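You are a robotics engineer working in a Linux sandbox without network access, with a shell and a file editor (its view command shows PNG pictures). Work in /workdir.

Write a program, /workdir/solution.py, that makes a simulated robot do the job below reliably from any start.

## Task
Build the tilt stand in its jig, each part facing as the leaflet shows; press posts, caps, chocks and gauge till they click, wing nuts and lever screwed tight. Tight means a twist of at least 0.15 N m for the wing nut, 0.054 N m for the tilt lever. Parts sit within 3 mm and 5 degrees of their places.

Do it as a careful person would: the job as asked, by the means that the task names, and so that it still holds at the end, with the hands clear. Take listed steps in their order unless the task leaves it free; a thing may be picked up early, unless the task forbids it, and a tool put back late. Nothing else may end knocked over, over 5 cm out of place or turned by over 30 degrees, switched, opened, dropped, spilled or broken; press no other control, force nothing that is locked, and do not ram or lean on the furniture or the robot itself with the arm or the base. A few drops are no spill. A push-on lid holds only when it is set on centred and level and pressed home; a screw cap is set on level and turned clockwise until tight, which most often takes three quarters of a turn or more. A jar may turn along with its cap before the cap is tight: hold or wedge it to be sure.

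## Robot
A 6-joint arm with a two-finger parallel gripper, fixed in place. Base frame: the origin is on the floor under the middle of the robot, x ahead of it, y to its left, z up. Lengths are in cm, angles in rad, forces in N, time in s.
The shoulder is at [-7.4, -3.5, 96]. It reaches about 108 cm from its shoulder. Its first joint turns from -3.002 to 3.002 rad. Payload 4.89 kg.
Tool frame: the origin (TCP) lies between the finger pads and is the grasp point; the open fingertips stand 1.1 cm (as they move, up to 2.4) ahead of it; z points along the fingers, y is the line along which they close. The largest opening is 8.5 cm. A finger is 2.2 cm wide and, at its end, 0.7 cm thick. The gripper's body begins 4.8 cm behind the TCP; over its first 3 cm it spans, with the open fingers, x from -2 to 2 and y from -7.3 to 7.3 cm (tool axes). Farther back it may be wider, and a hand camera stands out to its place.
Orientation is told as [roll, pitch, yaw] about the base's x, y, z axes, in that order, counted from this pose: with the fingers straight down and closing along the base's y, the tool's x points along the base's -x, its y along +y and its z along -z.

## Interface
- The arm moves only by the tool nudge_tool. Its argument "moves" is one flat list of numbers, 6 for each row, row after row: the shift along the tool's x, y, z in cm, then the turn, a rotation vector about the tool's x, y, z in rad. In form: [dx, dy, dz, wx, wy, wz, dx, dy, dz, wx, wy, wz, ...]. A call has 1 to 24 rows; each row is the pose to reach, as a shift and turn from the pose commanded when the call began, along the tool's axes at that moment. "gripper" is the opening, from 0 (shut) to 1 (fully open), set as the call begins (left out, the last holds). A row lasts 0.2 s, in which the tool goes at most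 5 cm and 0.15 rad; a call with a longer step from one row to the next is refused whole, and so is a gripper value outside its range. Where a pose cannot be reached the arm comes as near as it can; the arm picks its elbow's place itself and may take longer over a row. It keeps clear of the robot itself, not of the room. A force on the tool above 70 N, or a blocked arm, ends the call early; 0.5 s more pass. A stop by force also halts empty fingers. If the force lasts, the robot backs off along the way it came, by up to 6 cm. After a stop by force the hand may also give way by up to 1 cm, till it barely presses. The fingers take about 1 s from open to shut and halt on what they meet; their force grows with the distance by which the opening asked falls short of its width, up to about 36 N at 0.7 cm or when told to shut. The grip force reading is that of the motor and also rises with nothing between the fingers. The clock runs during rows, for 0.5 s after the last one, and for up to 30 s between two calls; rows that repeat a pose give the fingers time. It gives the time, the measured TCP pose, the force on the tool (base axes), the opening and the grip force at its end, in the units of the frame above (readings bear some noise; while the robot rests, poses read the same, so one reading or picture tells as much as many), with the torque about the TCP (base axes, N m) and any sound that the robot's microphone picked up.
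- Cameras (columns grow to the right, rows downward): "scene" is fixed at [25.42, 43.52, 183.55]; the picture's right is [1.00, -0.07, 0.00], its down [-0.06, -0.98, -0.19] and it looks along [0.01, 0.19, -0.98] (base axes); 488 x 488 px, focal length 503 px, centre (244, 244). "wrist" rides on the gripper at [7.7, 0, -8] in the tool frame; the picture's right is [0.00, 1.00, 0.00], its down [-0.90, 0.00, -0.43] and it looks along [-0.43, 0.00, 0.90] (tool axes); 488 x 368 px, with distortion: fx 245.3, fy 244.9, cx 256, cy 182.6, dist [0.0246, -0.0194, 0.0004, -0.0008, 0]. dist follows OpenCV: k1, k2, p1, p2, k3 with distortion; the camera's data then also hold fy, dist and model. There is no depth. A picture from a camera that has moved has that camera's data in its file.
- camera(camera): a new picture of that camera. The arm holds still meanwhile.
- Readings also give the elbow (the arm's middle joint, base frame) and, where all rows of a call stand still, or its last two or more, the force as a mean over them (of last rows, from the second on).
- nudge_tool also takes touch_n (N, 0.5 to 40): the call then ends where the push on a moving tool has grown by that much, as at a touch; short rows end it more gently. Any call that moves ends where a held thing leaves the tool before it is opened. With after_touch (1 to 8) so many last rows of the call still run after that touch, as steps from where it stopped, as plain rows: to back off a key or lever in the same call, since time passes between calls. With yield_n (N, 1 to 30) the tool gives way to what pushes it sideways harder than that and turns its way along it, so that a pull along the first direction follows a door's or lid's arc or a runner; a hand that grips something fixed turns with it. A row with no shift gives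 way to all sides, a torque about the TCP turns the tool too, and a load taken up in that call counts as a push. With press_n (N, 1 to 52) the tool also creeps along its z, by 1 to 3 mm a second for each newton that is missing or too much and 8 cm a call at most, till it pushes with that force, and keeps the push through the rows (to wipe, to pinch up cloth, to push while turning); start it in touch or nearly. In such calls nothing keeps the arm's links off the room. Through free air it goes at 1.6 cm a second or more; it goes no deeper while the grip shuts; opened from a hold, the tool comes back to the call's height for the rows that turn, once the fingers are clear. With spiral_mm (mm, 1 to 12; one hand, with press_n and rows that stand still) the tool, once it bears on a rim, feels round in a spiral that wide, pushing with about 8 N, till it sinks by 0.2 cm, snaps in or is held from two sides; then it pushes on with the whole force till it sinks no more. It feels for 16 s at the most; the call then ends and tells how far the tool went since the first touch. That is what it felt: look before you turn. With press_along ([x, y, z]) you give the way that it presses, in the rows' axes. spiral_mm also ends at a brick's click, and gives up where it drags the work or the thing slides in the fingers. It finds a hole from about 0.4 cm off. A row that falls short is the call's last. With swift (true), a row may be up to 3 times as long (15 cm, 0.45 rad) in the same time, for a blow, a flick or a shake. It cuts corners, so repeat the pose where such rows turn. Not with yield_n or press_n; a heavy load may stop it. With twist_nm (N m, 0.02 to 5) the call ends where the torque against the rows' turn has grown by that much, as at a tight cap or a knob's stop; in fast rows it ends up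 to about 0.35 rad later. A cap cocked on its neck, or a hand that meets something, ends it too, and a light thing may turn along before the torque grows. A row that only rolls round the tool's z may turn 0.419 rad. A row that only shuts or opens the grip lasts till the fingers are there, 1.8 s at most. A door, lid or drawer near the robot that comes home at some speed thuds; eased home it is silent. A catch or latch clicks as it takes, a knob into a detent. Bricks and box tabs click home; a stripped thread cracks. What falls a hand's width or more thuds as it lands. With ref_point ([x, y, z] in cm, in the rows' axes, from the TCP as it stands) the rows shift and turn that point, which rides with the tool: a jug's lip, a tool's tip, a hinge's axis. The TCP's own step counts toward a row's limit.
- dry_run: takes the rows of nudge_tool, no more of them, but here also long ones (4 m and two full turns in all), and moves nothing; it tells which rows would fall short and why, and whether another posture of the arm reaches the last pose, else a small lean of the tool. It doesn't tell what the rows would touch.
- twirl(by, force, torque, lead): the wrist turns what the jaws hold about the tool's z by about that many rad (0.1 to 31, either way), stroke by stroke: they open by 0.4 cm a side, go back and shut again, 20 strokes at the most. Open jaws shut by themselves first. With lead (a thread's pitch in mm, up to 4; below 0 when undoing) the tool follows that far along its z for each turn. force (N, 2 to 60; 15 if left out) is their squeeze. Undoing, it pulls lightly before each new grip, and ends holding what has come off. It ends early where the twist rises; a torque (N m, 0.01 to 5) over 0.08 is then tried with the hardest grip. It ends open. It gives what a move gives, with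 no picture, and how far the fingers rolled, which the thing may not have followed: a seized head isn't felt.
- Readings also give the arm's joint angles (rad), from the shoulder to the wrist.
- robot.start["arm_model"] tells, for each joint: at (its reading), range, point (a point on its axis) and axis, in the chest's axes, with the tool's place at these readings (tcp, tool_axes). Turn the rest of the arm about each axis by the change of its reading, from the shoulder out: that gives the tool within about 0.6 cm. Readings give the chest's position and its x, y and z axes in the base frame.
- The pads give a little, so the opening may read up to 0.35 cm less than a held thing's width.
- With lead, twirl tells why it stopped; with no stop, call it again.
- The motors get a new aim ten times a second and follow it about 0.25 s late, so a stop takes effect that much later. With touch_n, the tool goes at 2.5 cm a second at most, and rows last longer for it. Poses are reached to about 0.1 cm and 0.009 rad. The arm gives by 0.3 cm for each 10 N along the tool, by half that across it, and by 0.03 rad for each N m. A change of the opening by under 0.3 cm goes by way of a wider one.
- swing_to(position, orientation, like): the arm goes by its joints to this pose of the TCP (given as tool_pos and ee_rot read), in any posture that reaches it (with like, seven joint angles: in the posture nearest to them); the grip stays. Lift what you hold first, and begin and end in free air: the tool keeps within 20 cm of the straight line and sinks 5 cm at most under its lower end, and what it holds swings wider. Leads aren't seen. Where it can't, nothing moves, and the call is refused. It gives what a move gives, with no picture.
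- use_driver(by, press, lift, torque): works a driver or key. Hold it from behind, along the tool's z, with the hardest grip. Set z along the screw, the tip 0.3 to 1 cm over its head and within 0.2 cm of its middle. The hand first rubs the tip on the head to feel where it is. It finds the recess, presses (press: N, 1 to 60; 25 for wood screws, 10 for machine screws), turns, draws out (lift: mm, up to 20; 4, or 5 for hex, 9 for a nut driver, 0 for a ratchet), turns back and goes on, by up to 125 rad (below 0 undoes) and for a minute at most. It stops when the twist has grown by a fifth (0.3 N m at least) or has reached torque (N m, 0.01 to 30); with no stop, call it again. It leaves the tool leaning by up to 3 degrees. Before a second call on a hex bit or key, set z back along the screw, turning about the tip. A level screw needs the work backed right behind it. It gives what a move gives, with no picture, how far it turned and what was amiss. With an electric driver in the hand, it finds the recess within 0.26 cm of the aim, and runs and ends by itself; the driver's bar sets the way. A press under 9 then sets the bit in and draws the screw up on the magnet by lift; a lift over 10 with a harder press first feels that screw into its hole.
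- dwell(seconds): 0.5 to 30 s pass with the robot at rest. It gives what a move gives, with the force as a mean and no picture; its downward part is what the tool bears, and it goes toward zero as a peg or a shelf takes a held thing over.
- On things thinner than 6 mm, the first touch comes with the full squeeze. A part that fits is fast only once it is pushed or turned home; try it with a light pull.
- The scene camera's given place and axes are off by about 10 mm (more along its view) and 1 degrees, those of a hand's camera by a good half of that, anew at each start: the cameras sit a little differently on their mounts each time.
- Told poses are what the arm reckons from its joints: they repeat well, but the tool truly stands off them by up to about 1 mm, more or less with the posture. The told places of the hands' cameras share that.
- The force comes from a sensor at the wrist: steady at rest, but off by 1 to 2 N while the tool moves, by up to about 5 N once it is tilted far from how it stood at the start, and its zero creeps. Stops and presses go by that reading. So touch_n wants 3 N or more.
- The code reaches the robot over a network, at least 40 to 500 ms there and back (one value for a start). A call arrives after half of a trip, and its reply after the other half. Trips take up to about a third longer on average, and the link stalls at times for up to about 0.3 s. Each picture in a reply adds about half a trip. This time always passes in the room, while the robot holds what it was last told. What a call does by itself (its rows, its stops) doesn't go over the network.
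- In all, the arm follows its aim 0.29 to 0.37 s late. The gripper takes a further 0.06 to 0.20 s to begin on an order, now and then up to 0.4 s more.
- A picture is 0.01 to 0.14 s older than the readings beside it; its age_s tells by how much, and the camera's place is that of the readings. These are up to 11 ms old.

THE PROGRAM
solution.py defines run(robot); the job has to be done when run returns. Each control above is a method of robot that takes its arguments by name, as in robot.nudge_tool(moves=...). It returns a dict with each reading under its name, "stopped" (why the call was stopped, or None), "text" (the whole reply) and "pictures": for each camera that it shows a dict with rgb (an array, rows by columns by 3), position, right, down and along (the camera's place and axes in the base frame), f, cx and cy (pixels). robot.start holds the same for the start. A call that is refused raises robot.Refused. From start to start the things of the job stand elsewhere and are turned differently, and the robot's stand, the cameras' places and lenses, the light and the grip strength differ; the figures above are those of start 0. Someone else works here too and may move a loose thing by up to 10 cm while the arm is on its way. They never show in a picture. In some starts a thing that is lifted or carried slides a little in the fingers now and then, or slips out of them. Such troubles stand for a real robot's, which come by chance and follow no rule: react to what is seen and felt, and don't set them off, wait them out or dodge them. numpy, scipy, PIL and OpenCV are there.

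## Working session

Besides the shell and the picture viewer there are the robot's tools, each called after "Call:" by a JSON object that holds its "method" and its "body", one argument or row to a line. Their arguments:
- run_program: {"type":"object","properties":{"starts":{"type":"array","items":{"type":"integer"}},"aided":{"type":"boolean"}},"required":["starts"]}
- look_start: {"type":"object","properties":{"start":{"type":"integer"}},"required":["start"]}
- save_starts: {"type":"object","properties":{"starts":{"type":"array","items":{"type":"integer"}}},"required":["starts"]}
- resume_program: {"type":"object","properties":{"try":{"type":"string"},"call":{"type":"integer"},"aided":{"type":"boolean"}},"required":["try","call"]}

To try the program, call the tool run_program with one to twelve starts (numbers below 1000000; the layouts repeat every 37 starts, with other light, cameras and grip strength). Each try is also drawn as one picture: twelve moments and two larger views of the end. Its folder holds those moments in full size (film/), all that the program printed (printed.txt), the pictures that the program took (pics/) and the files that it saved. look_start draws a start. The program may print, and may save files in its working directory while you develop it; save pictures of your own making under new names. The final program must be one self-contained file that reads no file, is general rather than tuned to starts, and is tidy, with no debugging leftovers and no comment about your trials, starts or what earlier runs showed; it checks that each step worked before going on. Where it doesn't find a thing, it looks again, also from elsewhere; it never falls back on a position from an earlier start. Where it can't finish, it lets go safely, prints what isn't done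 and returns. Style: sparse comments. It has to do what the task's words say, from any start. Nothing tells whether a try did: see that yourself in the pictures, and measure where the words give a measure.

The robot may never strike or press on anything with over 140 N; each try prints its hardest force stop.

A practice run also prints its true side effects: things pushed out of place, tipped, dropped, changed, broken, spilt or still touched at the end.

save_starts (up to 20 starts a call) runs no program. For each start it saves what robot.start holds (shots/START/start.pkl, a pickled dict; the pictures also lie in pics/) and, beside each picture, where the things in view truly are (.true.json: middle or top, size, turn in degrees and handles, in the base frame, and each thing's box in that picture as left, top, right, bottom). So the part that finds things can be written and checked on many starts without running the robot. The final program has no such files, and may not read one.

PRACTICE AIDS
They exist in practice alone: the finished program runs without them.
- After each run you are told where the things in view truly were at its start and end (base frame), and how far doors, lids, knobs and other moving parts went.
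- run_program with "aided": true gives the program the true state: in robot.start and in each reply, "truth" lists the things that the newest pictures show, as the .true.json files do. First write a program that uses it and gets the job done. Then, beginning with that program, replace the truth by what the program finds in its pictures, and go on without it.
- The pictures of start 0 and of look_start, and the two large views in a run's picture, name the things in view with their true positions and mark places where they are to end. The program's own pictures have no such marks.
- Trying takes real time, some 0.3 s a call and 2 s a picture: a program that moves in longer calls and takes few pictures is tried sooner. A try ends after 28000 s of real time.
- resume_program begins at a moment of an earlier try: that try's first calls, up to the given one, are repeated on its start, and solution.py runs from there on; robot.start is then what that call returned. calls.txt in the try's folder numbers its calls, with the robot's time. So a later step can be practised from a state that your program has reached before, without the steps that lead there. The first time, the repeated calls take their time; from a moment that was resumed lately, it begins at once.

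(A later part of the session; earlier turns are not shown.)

View /workdir/tmp/a.png

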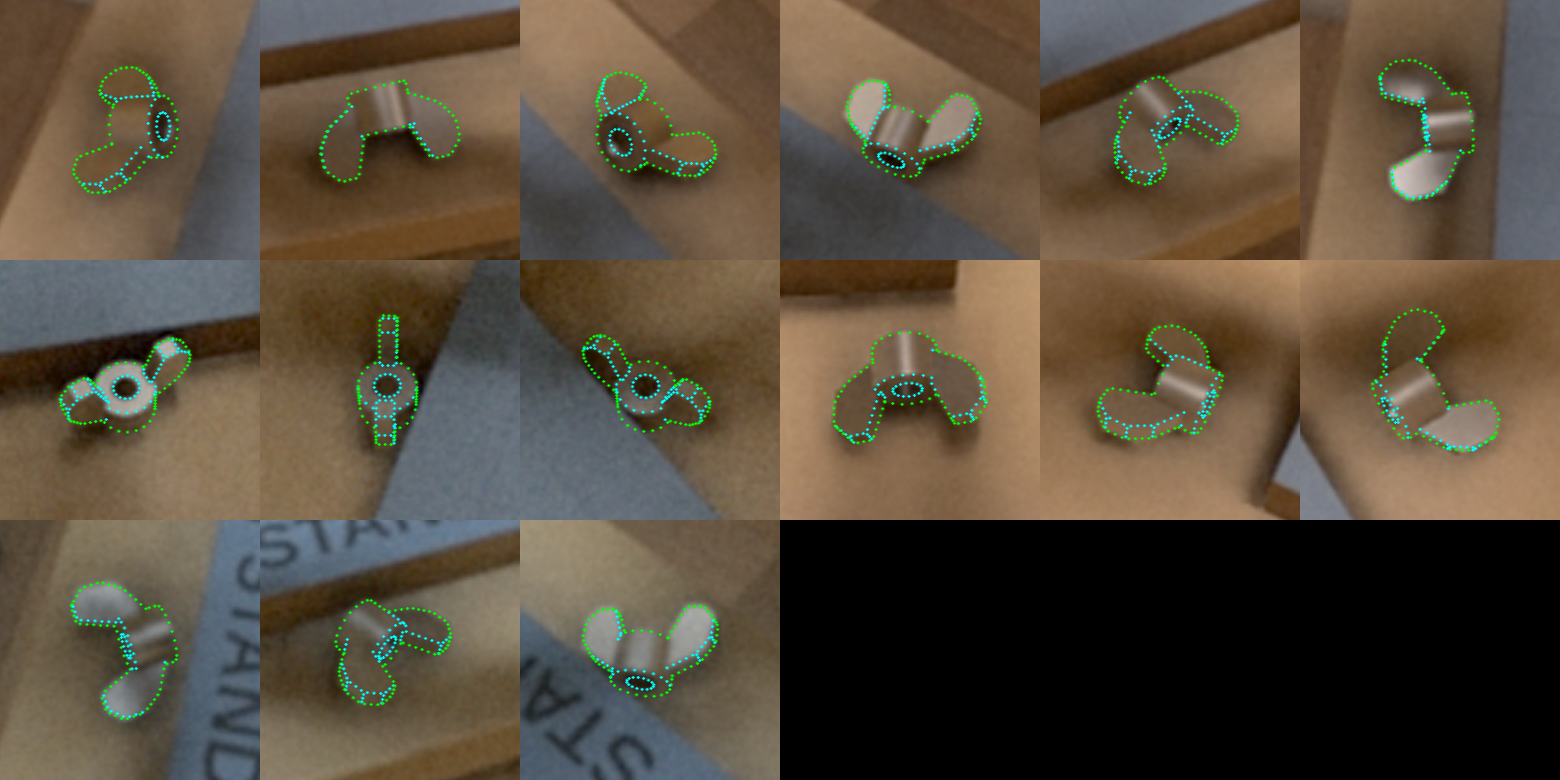

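```bash
cd /workdir && wc -l src/*.py && cat src/a_geom.py src/b_parts.py
```

```text
   209 src/a_geom.py
   107 src/b_parts.py
   143 src/c_view.py
   149 src/d_arm.py
    75 src/e_jig.py
   293 src/f_fit.py
   177 src/g_bench.py
   258 src/h_plan.py
   155 src/i_eyes.py
   151 src/j_hands.py
   280 src/k_job.py
    48 src/x_dev.py
    19 src/y_data.py
     5 src/y_dev.py
    39 src/y_exp.py
  2108 total
"""Builds the tilt stand: finds the parts with the cameras, sets them upright and fits them in the leaflet's order.

Lengths are in cm. Poses are 4 x 4 matrices. The jig frame lies on the board under the middle of the
stand's base, x to the right and y towards the leaflet.
"""
import collections
import functools
import itertools

import cv2
import numpy as np
from scipy import ndimage, sparse
from scipy.spatial import ConvexHull
from scipy.spatial.transform import Rotation

PI = np.pi
EX, EY, EZ = np.eye(3)
DOWN = np.diag([-1.0, 1.0, -1.0])


def say(*a, **k): pass #dbg
# ---------------------------------------------------------------- geometry

def rot(v):
    return cv2.Rodrigues(np.asarray(v, float))[0]


def rotvec(R):
    return Rotation.from_matrix(R[:3, :3]).as_rotvec()


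def rz(a):
    return rot([0, 0, a])


def pose(p=(0, 0, 0), R=None):
    T = np.eye(4)
    T[:3, 3] = p
    if R is not None:
        T[:3, :3] = R
    return T


def inv(T):
    return pose(-T[:3, :3].T @ T[:3, 3], T[:3, :3].T)


def apply(T, p):
    return np.asarray(p, float) @ T[:3, :3].T + T[:3, 3]


def shifted(T, d):
    return pose(T[:3, 3] + d, T[:3, :3])


def twist(x):
    return pose(x[:3], rot(x[3:6]))


def untwist(T):
    return np.r_[T[:3, 3], rotvec(T)]


def norm(v):
    return float(np.linalg.norm(v))


def unit(v):
    v = np.asarray(v, float)
    return v / (np.linalg.norm(v, axis=-1, keepdims=True) + 1e-12)


def cross(a, b):
    return np.array([a[1] * b[2] - a[2] * b[1], a[2] * b[0] - a[0] * b[2], a[0] * b[1] - a[1] * b[0]])


def wrap(a):
    return (a + PI) % (2 * PI) - PI


def yaw_of(T):
    return float(np.arctan2(T[1, 0] - T[0, 1], T[0, 0] + T[1, 1]))


def tilt_of(T):
    return float(np.arccos(np.clip(T[2, 2], -1, 1)))


def turn_to(a, b):
    """The smallest rotation that takes direction a to b."""
    axis = cross(a, b)
    return rot(unit(axis) * np.arctan2(norm(axis), np.dot(a, b)))


def level(T):
    return pose(T[:3, 3], turn_to(T[:3, 2], EZ) @ T[:3, :3])


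# ---------------------------------------------------------------- shapes

class Solid:
    """A convex piece of a shape."""

    def __init__(self, corners, tag='', outline_only=False):
        corners = np.asarray(corners, float)
        hull = ConvexHull(corners)
        keep = np.unique(np.round(hull.equations, 5) + 0.0, axis=0, return_index=True)[1]
        self.planes = hull.equations[keep]
        self.corners = corners[hull.vertices]
        self.tag = tag
        self.edges = []
        on = np.abs(self.corners @ self.planes[:, :3].T + self.planes[:, 3]) < 1e-4
        shared = on.T.astype(int) @ on.astype(int)
        for i, j in zip(*np.nonzero(np.triu(shared, 1) >= 2)):
            a, b = self.corners[on[:, i] & on[:, j]][:2]
            n, m = self.planes[i, :3], self.planes[j, :3]
            self.edges.append((a, b, n, m, outline_only or n @ m > 0.93))

    def depth(self, points):
        """Signed distance to the surface, negative inside; a little short near corners."""
        return (points @ self.planes[:, :3].T + self.planes[:, 3]).max(-1)


def box(x, y, z, tag=''):
    spans = [(-s, s) if np.isscalar(s) else s for s in (x, y, z)]
    return Solid(list(itertools.product(*spans)), tag)


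def prism(profile, axis, span, tag='', **kw):
    return Solid([np.insert(np.array(p, float), axis, s) for p in profile for s in span], tag, **kw)


def lathe(profile, at=(0, 0), axis=2, tag='', sides=20, **kw):
    """A convex body of revolution from (radius, height) pairs."""
    turn = np.arange(sides) * 2 * PI / sides
    return Solid([np.insert([at[0] + r * np.cos(a), at[1] + r * np.sin(a)], axis, h)
                  for r, h in profile for a in turn], tag, **kw)


def rod(r, span, at=(0, 0), axis=2, tag=''):
    return lathe([(r, span[0]), (r, span[1])], at, axis, tag)


def loop(points, normal, tag='mark'):
    """Edges drawn on a face: the rim of a hole, a slot or a display."""
    points, normal = np.asarray(points, float), np.asarray(normal, float)
    return [(a, b, normal, normal, False, tag) for a, b in zip(points, np.roll(points, -1, 0))]


def ring(r, at, z, up=1, tag='mark'):
    turn = np.arange(16) * PI / 8
    return loop(np.c_[at[0] + r * np.cos(turn), at[1] + r * np.sin(turn), np.full(16, z)], up * EZ, tag)


class Shape:
    """Convex pieces, with points along their edges for matching against pictures."""

    def __init__(self, solids, marks=(), step=0.2):
        self.solids = solids
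        self.corners = np.vstack([s.corners for s in solids])
        self.lo, self.hi = self.corners.min(0), self.corners.max(0)
        self.centre = (self.lo + self.hi) / 2
        self.radius = np.linalg.norm(self.corners - self.centre, axis=1).max()
        self.planes = np.vstack([s.planes for s in solids])
        self.starts = np.cumsum([0] + [len(s.planes) for s in solids])[:-1]
        edges = [e + (s.tag,) for s in solids for e in s.edges] + list(marks)
        rows, tags = [], []
        for a, b, n, m, smooth, tag in edges:
            length = norm(b - a)
            count = max(1, round(length / step))
            for t in (np.arange(count) + 0.5) / count:
                rows.append(np.r_[a + (b - a) * t, (b - a) / length, n, m, smooth, length / count])
                tags.append(tag)
        rows, tags = np.array(rows), np.array(tags)
        point, n, m = rows[:, :3], rows[:, 6:9], rows[:, 9:12]
        # where two pieces meet flush there is no edge
        flush = np.zeros(len(rows), bool)
        for a, b in ((n, m), (m, n)):
            out = unit(a - b * (a * b).sum(1, keepdims=True))
            flush |= (self.depth(point + 0.02 * out - 0.004 * b) < 0) & (self.depth(point + 0.02 * out + 0.004 * b) > 0)
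        flush &= (n * m).sum(1) < 0.999
        keep = ~flush & (self.depth(point) > -0.005)
        rows, self.tags = rows[keep], tags[keep]
        self.point, self.tangent, self.n, self.m = rows[:, :3], rows[:, 3:6], rows[:, 6:9], rows[:, 9:12]
        self.smooth, self.length = rows[:, 12] > 0, rows[:, 13]
        points = np.vstack([self.corners, self.point])
        self.hull = points[np.unique(np.floor(points / step), axis=0, return_index=True)[1]]

    def depth(self, points):
        d = points @ self.planes[:, :3].T + self.planes[:, 3]
        return np.maximum.reduceat(d, self.starts, axis=-1).min(-1)

    def entry(self, eye, points, shrink=0.0):
        """The fraction of the way from eye to each point at which the shape is hit; inf for a miss."""
        at_eye = (self.planes[:, :3] @ eye + self.planes[:, 3] + shrink).astype(np.float32)
        slope = (points - eye).astype(np.float32) @ self.planes[:, :3].T.astype(np.float32)
        slope[np.abs(slope) < 1e-7] = 1e-7
        t = -at_eye / slope
        enter = np.maximum.reduceat(np.where(slope < 0, t, 0), self.starts, axis=1)
        leave = np.minimum.reduceat(np.where(slope > 0, t, np.inf), self.starts, axis=1)
        return np.where(enter < leave, enter, np.inf).min(1)

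    def visible(self, eye):
        """Indices of the edge points seen from eye, and which of them lie on the outline."""
        to_eye = eye - self.point
        a, b = (to_eye * self.n).sum(1) > 0, (to_eye * self.m).sum(1) > 0
        idx = np.nonzero(np.where(self.smooth, a != b, a | b))[0]
        hit = self.entry(eye, self.point[idx], 0.012)
        return idx[hit > 1], ((a != b)[idx] & np.isinf(hit))[hit > 1]


# ---------------------------------------------------------------- the kit

SIDES = (-1, 1)
HERE = np.eye(4)
TABLE, BASE_TOP, SOLE, FOOT, FORK, AXLE, DECK = -1.8, 0.8, 0.9, 0.77, 5.6, 5.96, 0.8
BEARING_X, STUD_Y, PIN_Y, POST_AT = 8.85, 5.2, -2.3, (4.53, -5.2)
BOARD_X, BOARD_Y = (-34, 34), (-13.5, 18.5)


def rectangle(x, y, z):
    return [(-x, -y, z), (x, -y, z), (x, y, z), (-x, y, z)]


def rounded(x, y, h, r):
    """A block with rounded top edges, as a block whose top is drawn in by as much."""
    return Solid(rectangle(x, y, 0) + rectangle(x, y, h - 3 * r) + rectangle(x - 0.3 * r, y - 0.3 * r, h - 0.2 * r))


BOARD = Shape(
    [box(BOARD_X, BOARD_Y, (TABLE, 0), 'board')]
    + [box(11.6, (s * 7.6, s * 8.4), (0, 0.78), 'rim') for s in SIDES]
    + [box((s * 10.8, s * 11.6), 7.6, (0, 0.78), 'rim') for s in SIDES], step=0.4)

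BASE = Shape(
    [box(10.7, 7.5, (0, BASE_TOP), 'base')]
    + [rod(0.29, (BASE_TOP, top), (s * x, y), tag='pin') for s in SIDES
       for x, y, top in ((BEARING_X, STUD_Y, 2.95), (BEARING_X, PIN_Y, 1.8), (*POST_AT, 1.77))], step=0.2)

SHAPES = {
    'upright': Shape(
        [box(0.9, (-3.2, 6.4), (0, FOOT), 'foot'), box(0.7, 1.4, (FOOT, 4.58))]
        + [box(0.7, (s * 0.44, s * 1.4), (4.58, FORK)) for s in SIDES]
        + [lathe([(0.23, FORK), (0.23, 6.0), (0.13, 6.2)], (0, s), sides=12, outline_only=True) for s in SIDES],
        [e for y in (PIN_Y, STUD_Y) for e in ring(0.33, (0, y), FOOT) + ring(0.33, (0, y), 0, -1)], 0.2),
    'washer': Shape([rod(0.9, (0, 0.3))], ring(0.32, (0, 0), 0.3) + ring(0.32, (0, 0), 0, -1), 0.15),
    'nut': Shape(
        [rod(0.7, (0, 1.0))]
        + [prism([(s * x, z) for x, z in ((0.6, 0.25), (1.3, 0.65), (1.6, 1.1), (1.6, 1.57), (1.3, 1.9), (0.9, 1.9), (0.55, 1))],
                 1, (-0.2, 0.2)) for s in SIDES],
        ring(0.32, (0, 0), 1.0) + ring(0.32, (0, 0), 0, -1), 0.15),
    'post': Shape([rod(0.645, (0, 5.38))], step=0.15),
    'platform': Shape(
        [box(6.78, (-8.39, 5.19), (0.41, DECK), 'plate'), box(2.2, (4.62, 5.19), (DECK, 2.25), 'handle'),
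         box(1.3, (-7.51, -6.89), (DECK, 1.48), 'rib'), rod(0.4, (-9.8, 10.0), axis=0, tag='steel'),
         box((10.0, 11.4), 0.7, (-0.7, 0.67), 'steel'), rod(0.26, (0.67, 1.73), (10.7, 0), tag='steel')]
        + [box((s * 4.99, s * 5.59), (-3.26, -0.74), (DECK, 1.45), 'rib') for s in SIDES]
        + [rod(0.68, (s * 7.44, s * 8.03), axis=0, tag='steel') for s in SIDES], step=0.3),
    'cap': Shape([rounded(0.69, 1.79, 1.38, 0.12)], step=0.15),
    'chock': Shape(
        [box(0.8, 0.3, (0, 0.9))]
        + [prism([(s * 1.75, 0), (s * 0.3, 0), (s * 0.3, 0.9), (s * 1.75, 1.75)], 0, (-0.8, 0.8)) for s in SIDES],
        loop(rectangle(0.41, 1.36, 0), -EZ), 0.15),
    'gauge': Shape([rounded(1.89, 0.99, 2.97, 0.15)], step=0.15),
    'lever': Shape(
        [rod(0.65, (0, 1.1)), rod(0.39, (1.1, 4.62)),
         lathe([(0.45, 4.62), (1.07, 4.91), (1.11, 5.7), (0.99, 6.52), (0.44, 6.78)], outline_only=True)], step=0.15),
}

TABLE_TOP = Shape([box(80, (-18.5, 60), (TABLE - 4, TABLE), 'table')], step=200)
LEAFLET = Shape([box(21, (0, 30), (-0.5, 0), 'leaflet')], step=1.0)
LEAFLET_LEAN = 1.0
WALLS = Shape([box((59, 99), (-19, 60), (TABLE, 12)), box((-99, -62), (-19, 60), (TABLE, 60)), box(99, (44, 60), (TABLE, 60))], step=200)
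# where the jig offers parts on pegs
HOMES = {'washer': [(-25.8, -10, 0.9), (-25.8, -3.8, 0.9)], 'post': [(16, -9, 0), (21, -9, 0)], 'lever': [(27, -9, 0)]}
HOLDERS = Shape(
    [box((x - 0.5, x + 0.5), (y - 1.35, y + 1.35), (0, 1.8)) for x in (17, 24) for y in (4.5, 13.7)]
    + [lathe([(0.62, 0), (0.62, z)], (x, y), sides=8, outline_only=True) for x, y, z in HOMES['washer']]
    + [lathe([(0.25, 0), (0.25, 1.2)], (x, y), sides=6, outline_only=True) for at in HOMES.values() for x, y, _ in at], step=0.4)
KIT = ['platform', 'upright', 'upright', 'gauge', 'chock', 'chock', 'washer', 'washer', 'post', 'post', 'lever', 'cap', 'cap', 'nut', 'nut']
ROUND = ('washer', 'post', 'lever')
HALF_TURNS = [np.diag(d).astype(float) for d in ((1, 1, 1), (-1, -1, 1), (1, -1, -1), (-1, 1, -1))]
# turns that leave a part's outline as it is
LOOKALIKE = {'upright': HALF_TURNS[:1], 'platform': HALF_TURNS[:1], 'nut': HALF_TURNS[:2], 'chock': HALF_TURNS[:2],
             'gauge': HALF_TURNS, 'cap': HALF_TURNS + [rot(EY * PI / 2) @ R for R in HALF_TURNS],
             'washer': HALF_TURNS[::2], 'post': HALF_TURNS[::2], 'lever': HALF_TURNS[:1]}
CAMERA_AT, CAMERA_AXIS = np.array([7.7, 0, -8]), np.array([-0.431, 0, 0.902])


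def reach_of_tips(opening):
    """How far the fingertips stand ahead of the TCP."""
    return np.sqrt(5.715 ** 2 - (opening / 2 - 0.55) ** 2) - 3.245


def hand(opening):
    return hand_shape(round(opening * 5) / 5, True)


def fingers(opening):
    return hand_shape(round(opening * 10) / 10, False)


@functools.lru_cache(None)
def hand_shape(opening, whole):
    h, t = opening / 2, reach_of_tips(opening)
    swing = np.arctan2(h - 0.55, t + 3.245) + 0.88

    def link(a, b):
        return [np.add(p, 0.6 * rz(u)[:2, 0]) for p in (a, b) for u in np.arange(4) * PI / 2]

    finger = [([(h, t), (h + 0.7, t), (h + 0.7, t - 3.75), (h, t - 3.75)], 1.1, 'pad'),
              ([(h + 0.7, t - 0.3), (h + 1.35, t - 1.6), (h + 3, t - 4.7), (h + 2.6, t - 5.7), (h + 0.2, t - 4.6)], 0.75, 'finger'),
              (link((1.27, -7.7), (h + 0.72, t - 4.45)), 1.95, 'finger'),
              (link((h + 2.6, t - 5.1), (3.06 + 3.15 * np.sin(swing), -8.35 + 3.15 * np.cos(swing))), 1.35, 'finger')]
    return Shape([prism(np.array(profile) * (s, 1), 0, (-width, width), tag) for s in SIDES for profile, width, tag in finger]
                 + [box(1.95, 4, (-9, -6.4))] + [box(3.75, 4.2, (-9.5, -7.6)), box(4.8, 4.8, (-16, -9.5)), box((3.75, 10.6), 2.4, (-12, -7.3))] * whole, step=0.35)
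```

```bash
cd /workdir && cat src/g_bench.py src/h_plan.py
```

```text
# ---------------------------------------------------------------- what lies where

class Part:
    def __init__(self, kind):
        self.kind, self.shape = kind, SHAPES[kind]
        self.T = None
        self.held = self.fitted = False
        self.setbacks = self.moves = 0
        self.failed_grips = []

    @property
    def centre(self):
        return apply(self.T, self.shape.centre)


def ground(x, y):
    board = (abs(x) < BOARD_X[1]) & (y > BOARD_Y[0]) & (y < BOARD_Y[1])
    return np.where((abs(x) < 11.6) & (abs(y) < 8.4), BASE_TOP, np.where(board, 0.0, TABLE))


def greyness(view):
    """How much each pixel looks like steel or black plastic with a sharp edge near by, between 0 and 1."""
    red, yellow, light = cv2.split(view.tone - view.tint)
    warm = red + yellow
    usual = cv2.medianBlur(np.clip(128 + 50 * light, 0, 255).astype(np.uint8), 41).astype(np.float32) / 50 - 2.56
    grey = np.maximum(np.exp(-((warm - 0.45) / 0.22) ** 2), np.clip(3 * (abs(light - usual) - 0.4), 0, 1))
    gy, gx = np.gradient(cv2.merge([1.5 * warm, light]), axis=(0, 1))
    sharp = cv2.dilate((gx ** 2 + gy ** 2).sum(2), np.ones((7, 7), np.uint8))
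    return grey * sharp / (sharp + 0.08 ** 2)


class Bench:
    """The jig, the leaflet and the parts, as last seen."""

    CELL = 0.25

    def __init__(self):
        self.base = HERE
        self.leaflet = pose((0, 24, TABLE), rot(EX * LEAFLET_LEAN))
        self.parts = [Part(kind) for kind in KIT]
        self.suspects = []
        self.grid = np.stack(np.meshgrid(np.arange(-52, 52, self.CELL), np.arange(-18.5, 32, self.CELL), [0]), -1)[:, :, 0]

    def things(self, *without):
        return ([(TABLE_TOP, HERE), (BOARD, HERE), (BASE, self.base), (HOLDERS, HERE), (LEAFLET, self.leaflet), (WALLS, HERE)]
                + [(p.shape, p.T) for p in self.parts if p.T is not None and not p.held and p not in without])

    def missing(self):
        return [p for p in self.parts if p.T is None]

    def loose(self, kind=None):
        return [p for p in self.parts if kind in (p.kind, None) and p.T is not None and not p.held and not p.fitted]

    def in_the_way(self, part):
        """Whether the part lies on the base or on the platform."""
        return part.T is not None and part.kind != 'platform' and BASE_TOP <= self.surface(part.centre)[2] < part.centre[2]

    def surface(self, points):
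        """The points brought down onto the table, the board, the base or the platform's deck."""
        height = ground(points[..., 0], points[..., 1])
        platform = self.parts[0]
        if platform.T is not None and not platform.held:
            deck = apply(inv(platform.T), points) * (1, 1, 0) + EZ * DECK
            height = np.where(platform.shape.solids[0].depth(deck) < 0.01, apply(platform.T, deck)[..., 2], height)
        return points * (1, 1, 0) + np.multiply.outer(height, EZ)

    def find_leaflet(self, views):
        across = np.arange(-20, 21, 2.0)
        sheet = np.array([(x, y, 0) for x in across for y in (0.5, 2, 4, 7)] + [(x, y, 0) for x in (-20.5, 20.5) for y in range(1, 14)])
        beside = np.array([(x, -1.2, 0) for x in across] + [(x, y, 0) for x in (-22, 22) for y in range(1, 14)])
        shifts = np.stack(np.meshgrid(np.arange(-14, 14.1), np.arange(18, 34, 0.7), [TABLE]), -1).reshape(-1, 1, 3)
        whites = []
        for view in views:
            red, yellow, light = cv2.split(view.tone - view.tint)
            whites.append(cv2.GaussianBlur(((abs(red + yellow - 0.48) < 0.2) & (light > -0.2) & view.free).astype(np.float32), (0, 0), 2))
        best = (-np.inf, None)
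        for yaw in np.arange(-0.28, 0.29, 0.04):
            R = rz(yaw) @ rot(EX * LEAFLET_LEAN)
            score = sum(sign * sample(white, view.pixel(points @ R.T + shifts), cv2.BORDER_CONSTANT).mean(1)
                        for view, white in zip(views, whites) for sign, points in ((1, sheet), (-1, beside)))
            if score.max() > best[0]:
                best = (score.max(), pose(shifts[score.argmax(), 0], R))
        self.leaflet = best[1]

    def votes(self, views, layers, height, blur):
        """A map of the bench: how far the views agree that something of the layer stands there."""
        total, count = 0, 0
        known = [([s for s in shape.solids if s.tag not in ('table', 'board', 'base', 'plate')], T) for shape, T in self.things() if shape is not WALLS]
        known += [(LEAFLET.solids, shifted(self.leaflet, (x, -1, 0))) for x in (-1.5, 1.5)]
        shadows = [(p.shape.solids[:1], shifted(p.T, (x, -0.3, -p.T[2, 3] - 0.5))) for p in self.loose('platform') for x in (-0.5, 0.5)]
        decks = [(p.shape.solids[:1], p.T) for p in self.parts[:1] if p.T is not None and not p.held]
        floor = self.surface(self.grid)
        points, on_deck = floor + EZ * height, floor[..., 2] > BASE_TOP
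        for view, layer in zip(views, layers):
            free = view.free & ~view.cover(known, 2) & view.cover([(TABLE_TOP.solids, HERE)], 1)
            uv, weight = view.pixel(points), np.minimum(1, (30 / np.linalg.norm(points - view.eye, axis=2)) ** 3)
            for usable, where in ((free & ~view.cover(decks + shadows, 2), ~on_deck), (free & ~ndimage.binary_dilation(~view.cover(decks), iterations=3), on_deck)):
                total = total + where * weight * sample((layer * usable).astype(np.float32), uv, cv2.BORDER_CONSTANT)
                count = count + where * weight * sample(usable.astype(np.float32), uv, cv2.BORDER_CONSTANT)
        return cv2.GaussianBlur(total / (count + 0.6), (0, 0), blur / self.CELL)

    def peaks(self, votes, least, apart):
        rows, cols = np.nonzero((votes == ndimage.maximum_filter(votes, int(2 * apart / self.CELL) + 1)) & (votes > least))
        order = np.argsort(-votes[rows, cols])
        return self.surface(self.grid[rows[order], cols[order]])

    def viewing(self, views, point, most=4):
        """The nearest views that show a point."""
        def shows(view):
            uv = view.pixel(point + np.vstack([np.eye(3), -np.eye(3)]))
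            return view.sees(uv, 6).sum() >= 5 and not any(
                shape.entry(apply(inv(T), view.eye), apply(inv(T), point[None] + EZ))[0] < 1 for shape, T in self.things()[:5])
        return sorted(filter(shows, views), key=lambda v: norm(v.eye - point))[:most]

    def identify(self, spot, kinds, views, count=6):
        """The kind of part that fits best at a spot on the bench: (merit, share of edges seen, pose, kind)."""
        results = [(-np.inf, 0, None, None)]
        for kind in kinds:
            tall = SHAPES[kind].radius > 2.5
            centre = spot + EZ * (2.0 if tall else 0.9)
            near = self.viewing(views, centre)
            if len(near) > 1:
                results.append((*locate(kind, centre, near, self.things(), count, 8 if tall else 6), kind))
        value, share, T, kind = max(results, key=lambda r: r[0])
        if 0.4 < share < 0.68 and value > 10:
            centre = apply(T, SHAPES[kind].centre)
            results.append((*locate(kind, centre, self.viewing(views, centre, 5) or near, self.things(), 2 * count), kind))
        return max(results, key=lambda r: r[0])

    def claim(self, kind, T):
        next(p for p in self.missing() if p.kind == kind).T = T

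    def search(self, views):
        """Looks in the views for every part whose place is not known."""
        for kind in [p.kind for p in self.missing() if p.kind in HUES]:
            size = SHAPES[kind].radius
            votes = self.votes(views, [v.colour(kind) for v in views], 2.2 if kind == 'platform' else 0.8, size / 4)
            for spot in self.peaks(votes, 0.12, size)[:3]:
                value, share, T, _ = self.identify(spot, [kind], views)
                if share > 0.4 and value > 0:
                    self.claim(kind, T)
                    break
        for kind, homes in HOMES.items():
            for home in homes:
                shape = SHAPES[kind]
                near = self.viewing(views, home + shape.centre)
                if len(near) > 1 and any(p.kind == kind for p in self.missing()) and not any(norm(T[:3, 3] - home) < 1 for _, T in self.things()):
                    T = refine(shape, pose(home), near, (), FLAT * (0.1, 0.1, 10, 1, 1, 0.01), (2, 2, 1.5))
                    if np.divide(*evidence(shape, T, near, self.things())) > 0.5:
                        self.claim(kind, T)
        if all(p.kind in HUES for p in self.missing()):
            return
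        layers = [greyness(v) * (1 - 0.8 * seams(v, [(BOARD, HERE)])) for v in views]
        for spot in self.peaks(self.votes(views, layers, 0.6, 0.6), 0.12, 1.5)[:20]:
            kinds = {p.kind for p in self.missing()} - set(HUES)
            if not kinds or any(p.shape.depth(apply(inv(p.T), spot + EZ * 0.6)) < 0.9 for p in self.parts if p.T is not None):
                continue
            value, share, T, kind = self.identify(spot, sorted(kinds), views)
            say('spot', spot[:2], kind, round(max(value, -99)), round(share, 2), level=2) #dbg
            if share > 0.6 and value > 30:
                self.claim(kind, T)
            elif value > 5 and all(norm(spot - other) > 3 for _, other in self.suspects):
                self.suspects.append((value, spot))

    def review(self, views, *without):
        """Forgets the loose parts that are no longer where they were, and looks for the missing ones."""
        for part in self.loose():
            if part not in without:
                near, others = self.viewing(views, part.centre), self.things(part)
                found, due = evidence(part.shape, refine(part.shape, part.T, near, others, FREE / 8, (3, 2)), near, others)
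                if len(near) > 1 and due > 40 and found < 0.38 * due:
                    say('gone', part.kind, part.centre, found, due) #dbg
                    part.T = None
        if self.missing():
            self.search(views)


# ---------------------------------------------------------------- planning

ALONG_X, ALONG_Y, ANY_WAY = [0], [PI / 2], np.arange(6) * PI / 6
# closing directions, middle, width, half length and heights of the faces, and how good a hold they give
GRIPS = {
    'upright': [(ALONG_X, (0, 0), 1.4, 1.4, (1.0, FORK), 0.2), (ALONG_Y, (0, 0), 2.8, 0.7, (1.0, FORK), 0)],
    'washer': [(ANY_WAY, (0, 0), 1.8, 0, (0, 0.3), 0)],
    'nut': [(ALONG_Y, (0, 0), 0.4, 1.2, (1.15, 1.9), 0.5), (ALONG_Y, (0, 0), 1.4, 0, (0, 1.0), 0),
            (ALONG_X, (0, 0), 3.2, 0.2, (1.1, 1.57), 0)] + [(ALONG_Y, (s * 1.2, 0), 0.4, 0.35, (0.9, 1.8), -0.3) for s in SIDES],
    'post': [(ANY_WAY, (0, 0), 1.29, 0, (0, 5.38), 0)],
    'platform': [(ALONG_Y, (0, 4.905), 0.57, 2.2, (DECK, 2.25), 0.5), (ALONG_X, (0, 4.905), 4.4, 0.28, (DECK, 2.25), -0.5),
                 (ALONG_Y, (0, -7.2), 0.8, 1.3, (DECK, 1.48), 0.3)],
    'cap': [(ALONG_X, (0, 0), 1.38, 1.7, (0, 1.3), 0), (ALONG_Y, (0, 0), 3.58, 0.65, (0, 1.3), 0)],
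    'chock': [(ALONG_X, (0, 0), 1.6, 1.7, (0, 1.2), 0), (ALONG_Y, (0, 0), 3.5, 0.8, (0, 1.7), 0)],
    'gauge': [(ALONG_Y, (0, 0), 1.98, 1.8, (0, 2.9), 0), (ALONG_X, (0, 0), 3.78, 0.95, (0, 2.9), 0)],
    'lever': [(ANY_WAY, (0, 0), 2.22, 0, (4.9, 6.3), 0.3), (ANY_WAY, (0, 0), 0.78, 0, (1.3, 4.4), 0)],
}
RIM = Shape([box(11.6, 8.4, (0, BASE_TOP))], step=1.0)
LINK_RADIUS = 6.0


Grips = collections.namedtuple('Grips', 'pose width lean offset value shallow main')


@functools.lru_cache(None)
def grips(kind):
    """The ways to hold a part: tool poses in its frame and the facts about each."""
    poses, facts = [], []
    for row, (ways, middle, width, half, heights, worth) in enumerate(GRIPS[kind]):
        u, h = (a.ravel() for a in np.meshgrid(np.linspace(-half, half, 15), np.linspace(*heights, 25)))
        shallow = kind in ('washer', 'platform') and np.ptp(heights) < 0.7
        for lean in np.arange(-23, 25) * PI / 24:
            z, x = np.array([0, -np.sin(lean), -np.cos(lean)]), np.array([0, -np.cos(lean), np.sin(lean)])
            along, across = u * z[1] + h * z[2], u * x[1] + h * x[2]
            centre = across.mean()
            for offset in (0, -0.4, 0.4, -0.8, 0.8, -1.3, 1.3):
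                beside = abs(across - centre - offset) < 1.0
                if not beside.any():
                    continue
                first = along[beside].min()
                for bite in np.r_[0.24:1.3:0.13, 1.5:3.0:0.35]:
                    held = beside & (along < first + bite - 0.08)
                    if bite > np.ptp(along) + 0.6:
                        break
                    spread = np.sqrt(min(along[held].var(), 0.3) + 0.5 * across[held].var())
                    edge = max(0, abs(across[held].mean() - centre - offset) - 0.4)
                    value = worth + np.log(spread + 0.05) + 0.5 * min(bite, 0.8) - 2 * max(0, 0.7 - bite) - 0.3 * abs(offset) - 1.5 * edge
                    G = pose(x * (centre + offset) + z * (first + bite - reach_of_tips(width)), np.array([x, cross(z, x), z]).T)
                    for way, flip in itertools.product(ways, HALF_TURNS[:2]):
                        poses.append(pose((*middle, 0), rz(way)) @ G @ pose(R=flip))
                        facts.append((width, abs(lean), abs(offset) + abs(middle[0]), value, shallow, row == 0))
    return Grips(np.array(poses), *np.array(facts).T)


def headroom(tools, widths, floor):
    """For many tool poses at once, how far the corners of the hand stay above the floor."""
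    least = np.full(len(tools), -1.0)
    for width in np.unique(widths):
        pick = (widths == width) & (tools[:, 2, 2] < -0.35)
        p = tools[pick, :3, :3] @ hand(width + 0.3).corners.T + tools[pick, :3, 3:]
        least[pick] = (p[:, 2] - floor(p[:, 0], p[:, 1])).min(1)
    return least


def slant(tools):
    return np.arccos(np.clip(-tools[..., 2, 2], -1, 1))


def awkward(tools):
    return 0.4 * slant(tools) ** 2 + 1.5 * np.maximum(0, slant(tools) - 0.95)


def cramped(clearance):
    return np.where(clearance < 0.04, np.inf, 2.0 * np.maximum(0, 0.3 - clearance))


def way_out(tool):
    """The direction nearest to straight up in which open fingers slide off what they held."""
    return unit(EZ - tool[2, 1] * tool[:3, 1])


class Hold:
    """A way to hold a part, and the pose that it is to be brought to."""

    def __init__(self, part, G, width, opening, shallow=False):
        self.part, self.G, self.width, self.opening, self.shallow = part, G, width, opening, shallow
        self.goal, self.release, self.value = None, opening, 0.0


class Planner:
    def __init__(self, kin, bench):
        self.kin, self.bench = kin, bench

    def room(self, tool, opening, others, least=3.0):
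        """How far hand and arm stay from the others at that pose; negative if the arm cannot get there."""
        if not self.kin.reaches(tool, 0.7):
            return -1.0
        links = self.kin.links(tool)
        least = min([least] + [shape.depth(apply(inv(T), links)).min() - LINK_RADIUS for shape, T in others if shape.radius > 9])
        return gap(hand(opening), tool, others, least) if least > 0 else least

    def jaw_room(self, shape, T, G, width, others):
        """The cost of having the fingers round a part at pose T, and the opening with which they pass it."""
        tool = T @ G
        best = (np.inf, None)
        shut = self.room(tool, width, others, 0.3)
        if shut < 0.04 or gap(hand(width + 0.3), G, [(shape, HERE)], 0.1) < 0:
            return best
        for extra, cost in ((1.2, 0), (0.7, 0.35), (2.2, 0.05)):
            if cost + cramped(shut) >= best[0]:
                continue
            steps = [shifted(tool, way_out(tool) * d) for d in (0, 1, 2, 3.5)]
            if all(gap(hand(width + extra), U, [(shape, T)], 0.3) > 0.2 for U in steps):
                cost += cramped(min([shut] + [gap(hand(width + extra), U, others, 0.3) for U in steps[::2]]))
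                if cost < best[0] and self.kin.reaches(steps[-1], 0.3):
                    best = (cost, width + extra)
        return best

    def best_hold(self, part, hopes, finish, tries=250):
        """Goes through the grips in the order of their promise; finish gives the cost and goal for setting down."""
        g, others = grips(part.kind), self.bench.things(part)
        best, top = None, -np.inf
        for i in np.argsort(-hopes):
            if hopes[i] <= top + 0.05 or not tries:
                break
            if not self.kin.reaches(part.T @ g.pose[i], 0.7):
                continue
            tries -= 1
            cost, opening = self.jaw_room(part.shape, part.T, g.pose[i], g.width[i], others)
            if hopes[i] - cost > top:
                hold = Hold(part, g.pose[i], g.width[i], opening, g.shallow[i])
                hold.value = hopes[i] - cost - finish(hold)
                if hold.value > top:
                    best, top = hold, hold.value
        return best

    def promise(self, part):
        g = grips(part.kind)
        tools = part.T @ g.pose
        failed = sum((np.linalg.norm(tools[:, :3, 3] - T[:3, 3], axis=1) < 0.6) & (abs(tools[:, :3, 1] @ T[:3, 1]) > 0.97)
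                     & (tools[:, :3, 2] @ T[:3, 2] > 0.97) for T in part.failed_grips)
        return np.where(headroom(tools, g.width, ground) > 0.03, g.value - awkward(tools) - 0.7 * failed, -np.inf)

    def seat_cost(self, hold, goals):
        """Picks the goal, among those that look alike, at which the hand has most room."""
        others, best = self.bench.things(hold.part), np.inf
        for goal in sorted(goals, key=lambda T: abs(self.kin.roll(T @ hold.G))):
            cost, opening = self.jaw_room(hold.part.shape, goal, hold.G, hold.width, others)
            if cost < best:
                best, hold.goal, hold.release = cost, goal, opening
            if best < 0.1:
                break
        return best

    def for_fitting(self, part, goals, most_lean):
        """A hold with which the part can go straight to one of the goals; with no lean, one that can screw it on."""
        g = grips(part.kind)
        allowed = (g.lean <= most_lean + 0.01) & ((g.offset == 0) & (g.main > 0) | (most_lean > 0))
        hopes = np.where(allowed, self.promise(part) - (0.8 + 2 * g.shallow) * g.lean - 0.5 * g.offset, -np.inf)
        return self.best_hold(part, hopes, lambda hold: self.seat_cost(hold, goals))

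    def free_spots(self, part, near):
        """Places on the board with room round them, the best first."""
        others = self.bench.things(part)[2:] + [(RIM, HERE)]
        spots = np.stack(np.meshgrid(np.arange(-30, 31, 2.0), np.arange(-10, 15.1, 2), [0.4]), -1).reshape(-1, 3)
        free = np.min([shape.depth(apply(inv(T), spots + EZ * z)) for shape, T in others for z in (0, 1.6)], 0)
        far = np.linalg.norm((spots - self.kin.origin)[:, :2], axis=1)
        cost = 1.5 * np.maximum(0, 6 - free) + 0.02 * np.linalg.norm(spots - near, axis=1) + 0.3 * np.maximum(0, far - 80)
        return spots[[i for i in np.argsort(cost) if free[i] > 2][:12]] * (1, 1, 0)

    def spot_cost(self, hold, stance, spots):
        """Picks where and how turned the part is set down in that stance."""
        shape = hold.part.shape
        others = self.bench.things(hold.part)[2:] + [(RIM, HERE)]
        flat = [(BOARD, HERE), (TABLE_TOP, HERE)]
        for spot in spots:
            goals = [pose(spot, rz(yaw)) @ stance for yaw in np.arange(16) * PI / 8]
            for goal in sorted(goals, key=lambda T: self.strain(T @ hold.G))[:8]:
                if gap(shape, goal, others) > 1.2 and self.room(goal @ hold.G, hold.width + 2, others) > 0.6:
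                    cost, hold.release = self.jaw_room(shape, goal, hold.G, hold.width, flat)
                    hold.goal = goal
                    if self.room(goal @ hold.G, hold.width, flat, 0.1) > 0:
                        return cost
        return np.inf

    def strain(self, tool):
        """How awkward a pose is for the arm."""
        q, spare = self.kin.solve(tool)
        knuckle = self.kin.links(tool)[2, 2]
        return 0.1 * abs(q[5]) + 0.5 * abs(q[4] - PI / 2) + 0.2 * max(0, 5 - spare) + 0.15 * max(0, 14 - knuckle)

    def for_setting_down(self, part, turn):
        """A hold with which the part can be set down on a free spot, turned about level axes as given."""
        g = grips(part.kind)
        stance = pose(-turn @ part.shape.centre * (1, 1, 0) - EZ * (part.shape.corners @ turn[2]).min(), turn)
        tools = stance @ g.pose
        clear = headroom(tools, g.width, lambda x, y: 0)
        hopes = np.where((clear > 0.03) & (abs(tools[:, 2, 1]) < 0.3), self.promise(part) - awkward(tools), -np.inf)
        spots = self.free_spots(part, part.centre)
        return self.best_hold(part, hopes, lambda hold: self.spot_cost(hold, stance, spots), 100)

    def for_righting(self, part):
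        """A hold that brings the part to a free spot, nearer to upright if that can be done.

        A squat part may be let go aslant, and drops onto its foot.
        """
        tilt = tilt_of(part.T)
        leans = [(0.22, 0.4), (0.42, 0.9)] * (part.kind in ('nut', 'cap', 'chock')) + [(PI / 2, 3)] * (tilt > 1.9)
        stances = [(np.eye(3), 0)] + [(rot(axis * lean), cost) for lean, cost in leans for axis in (EX, -EX, EY, -EY)]
        if tilt > 0.2:
            stances.append((part.T[:3, :3], 3.5 if self.at_ease(part) else 2))
        best = None
        for turn, cost in stances:
            if best is None or grips(part.kind).value.max() - cost > best.value:
                hold = self.for_setting_down(part, turn)
                if hold and (best is None or hold.value - cost > best.value):
                    best, hold.value = hold, hold.value - cost
        return best

    def at_ease(self, part):
        """Whether the part lies about as well as it would on a free spot."""
        return (norm((part.centre - self.kin.origin)[:2]) < 82 and ground(*part.centre[:2]) == 0
                and gap(part.shape, part.T, self.bench.things(part)[3:] + [(RIM, HERE)]) > 2)

    def viewpoint(self, target, distance, yaw, tilt, opening=8.5):
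        """A free pose from which the wrist camera faces the target, looking towards yaw, as near as can be."""
        outward = cross(unit((target - self.kin.origin) * (1, 1, 0)), EZ)
        options = itertools.product(np.arange(0, 0.9, 0.07), (0, -0.3, 0.3, -0.6, 0.6), (0, 3, 7))
        for lean, turn, back in sorted(options, key=lambda o: o[0] + 0.5 * abs(o[1]) + 0.05 * o[2]):
            R = rot(outward * lean) @ rz(yaw + turn) @ rot(EX * tilt) @ rz(PI / 2) @ DOWN
            tool = pose(target - R @ (CAMERA_AT + CAMERA_AXIS * (distance + back)), R)
            if self.kin.reaches(tool, 1.5, 0.15) and self.room(tool, opening, self.bench.things()) > 1.5:
                return tool
        return None

    def raised(self, tool, height):
        """The pose lifted to that height, and drawn in as far as the arm's reach demands."""
        tool = shifted(tool, EZ * max(0, height - tool[2, 3]))
        inward = unit((self.kin.origin - tool[:3, 3]) * (1, 1, 0))
        return shifted(tool, inward * 1.3 * max(0, 0.8 - self.kin.solve(tool)[1]))

    def clearance(self, tool, openings, hold=None):
        """How far the hand, at any of the openings, and its load stay from everything else."""
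        others, least = self.bench.things(), 1.5
        for opening in openings:
            least = gap(hand(opening), tool, others, least)
        return gap(hold.part.shape, tool @ inv(hold.G), others, least) if hold else least

    def route(self, start, goal, openings, hold=None):
        """Waypoints from start to goal that keep hand and load clear, as low as that allows."""
        need = np.clip(min(self.clearance(U, openings, hold) for U in (start, goal)) - 0.05, 0.6, 1.4)
        for height in [-np.inf] + list(min(start[2, 3], goal[2, 3]) + np.arange(2, 24, 2.5)):
            ends = self.raised(start, height), self.raised(goal, height)
            if all(self.clearance(U, openings, hold) >= (need if height < 0 else 1.4) for U in self.kin.path(*ends, 1.2, 0.15)):
                break
        return [U for U, end in zip(ends, (start, goal)) if norm((U - end)[:3, 3]) > 0.3] + [goal]
```

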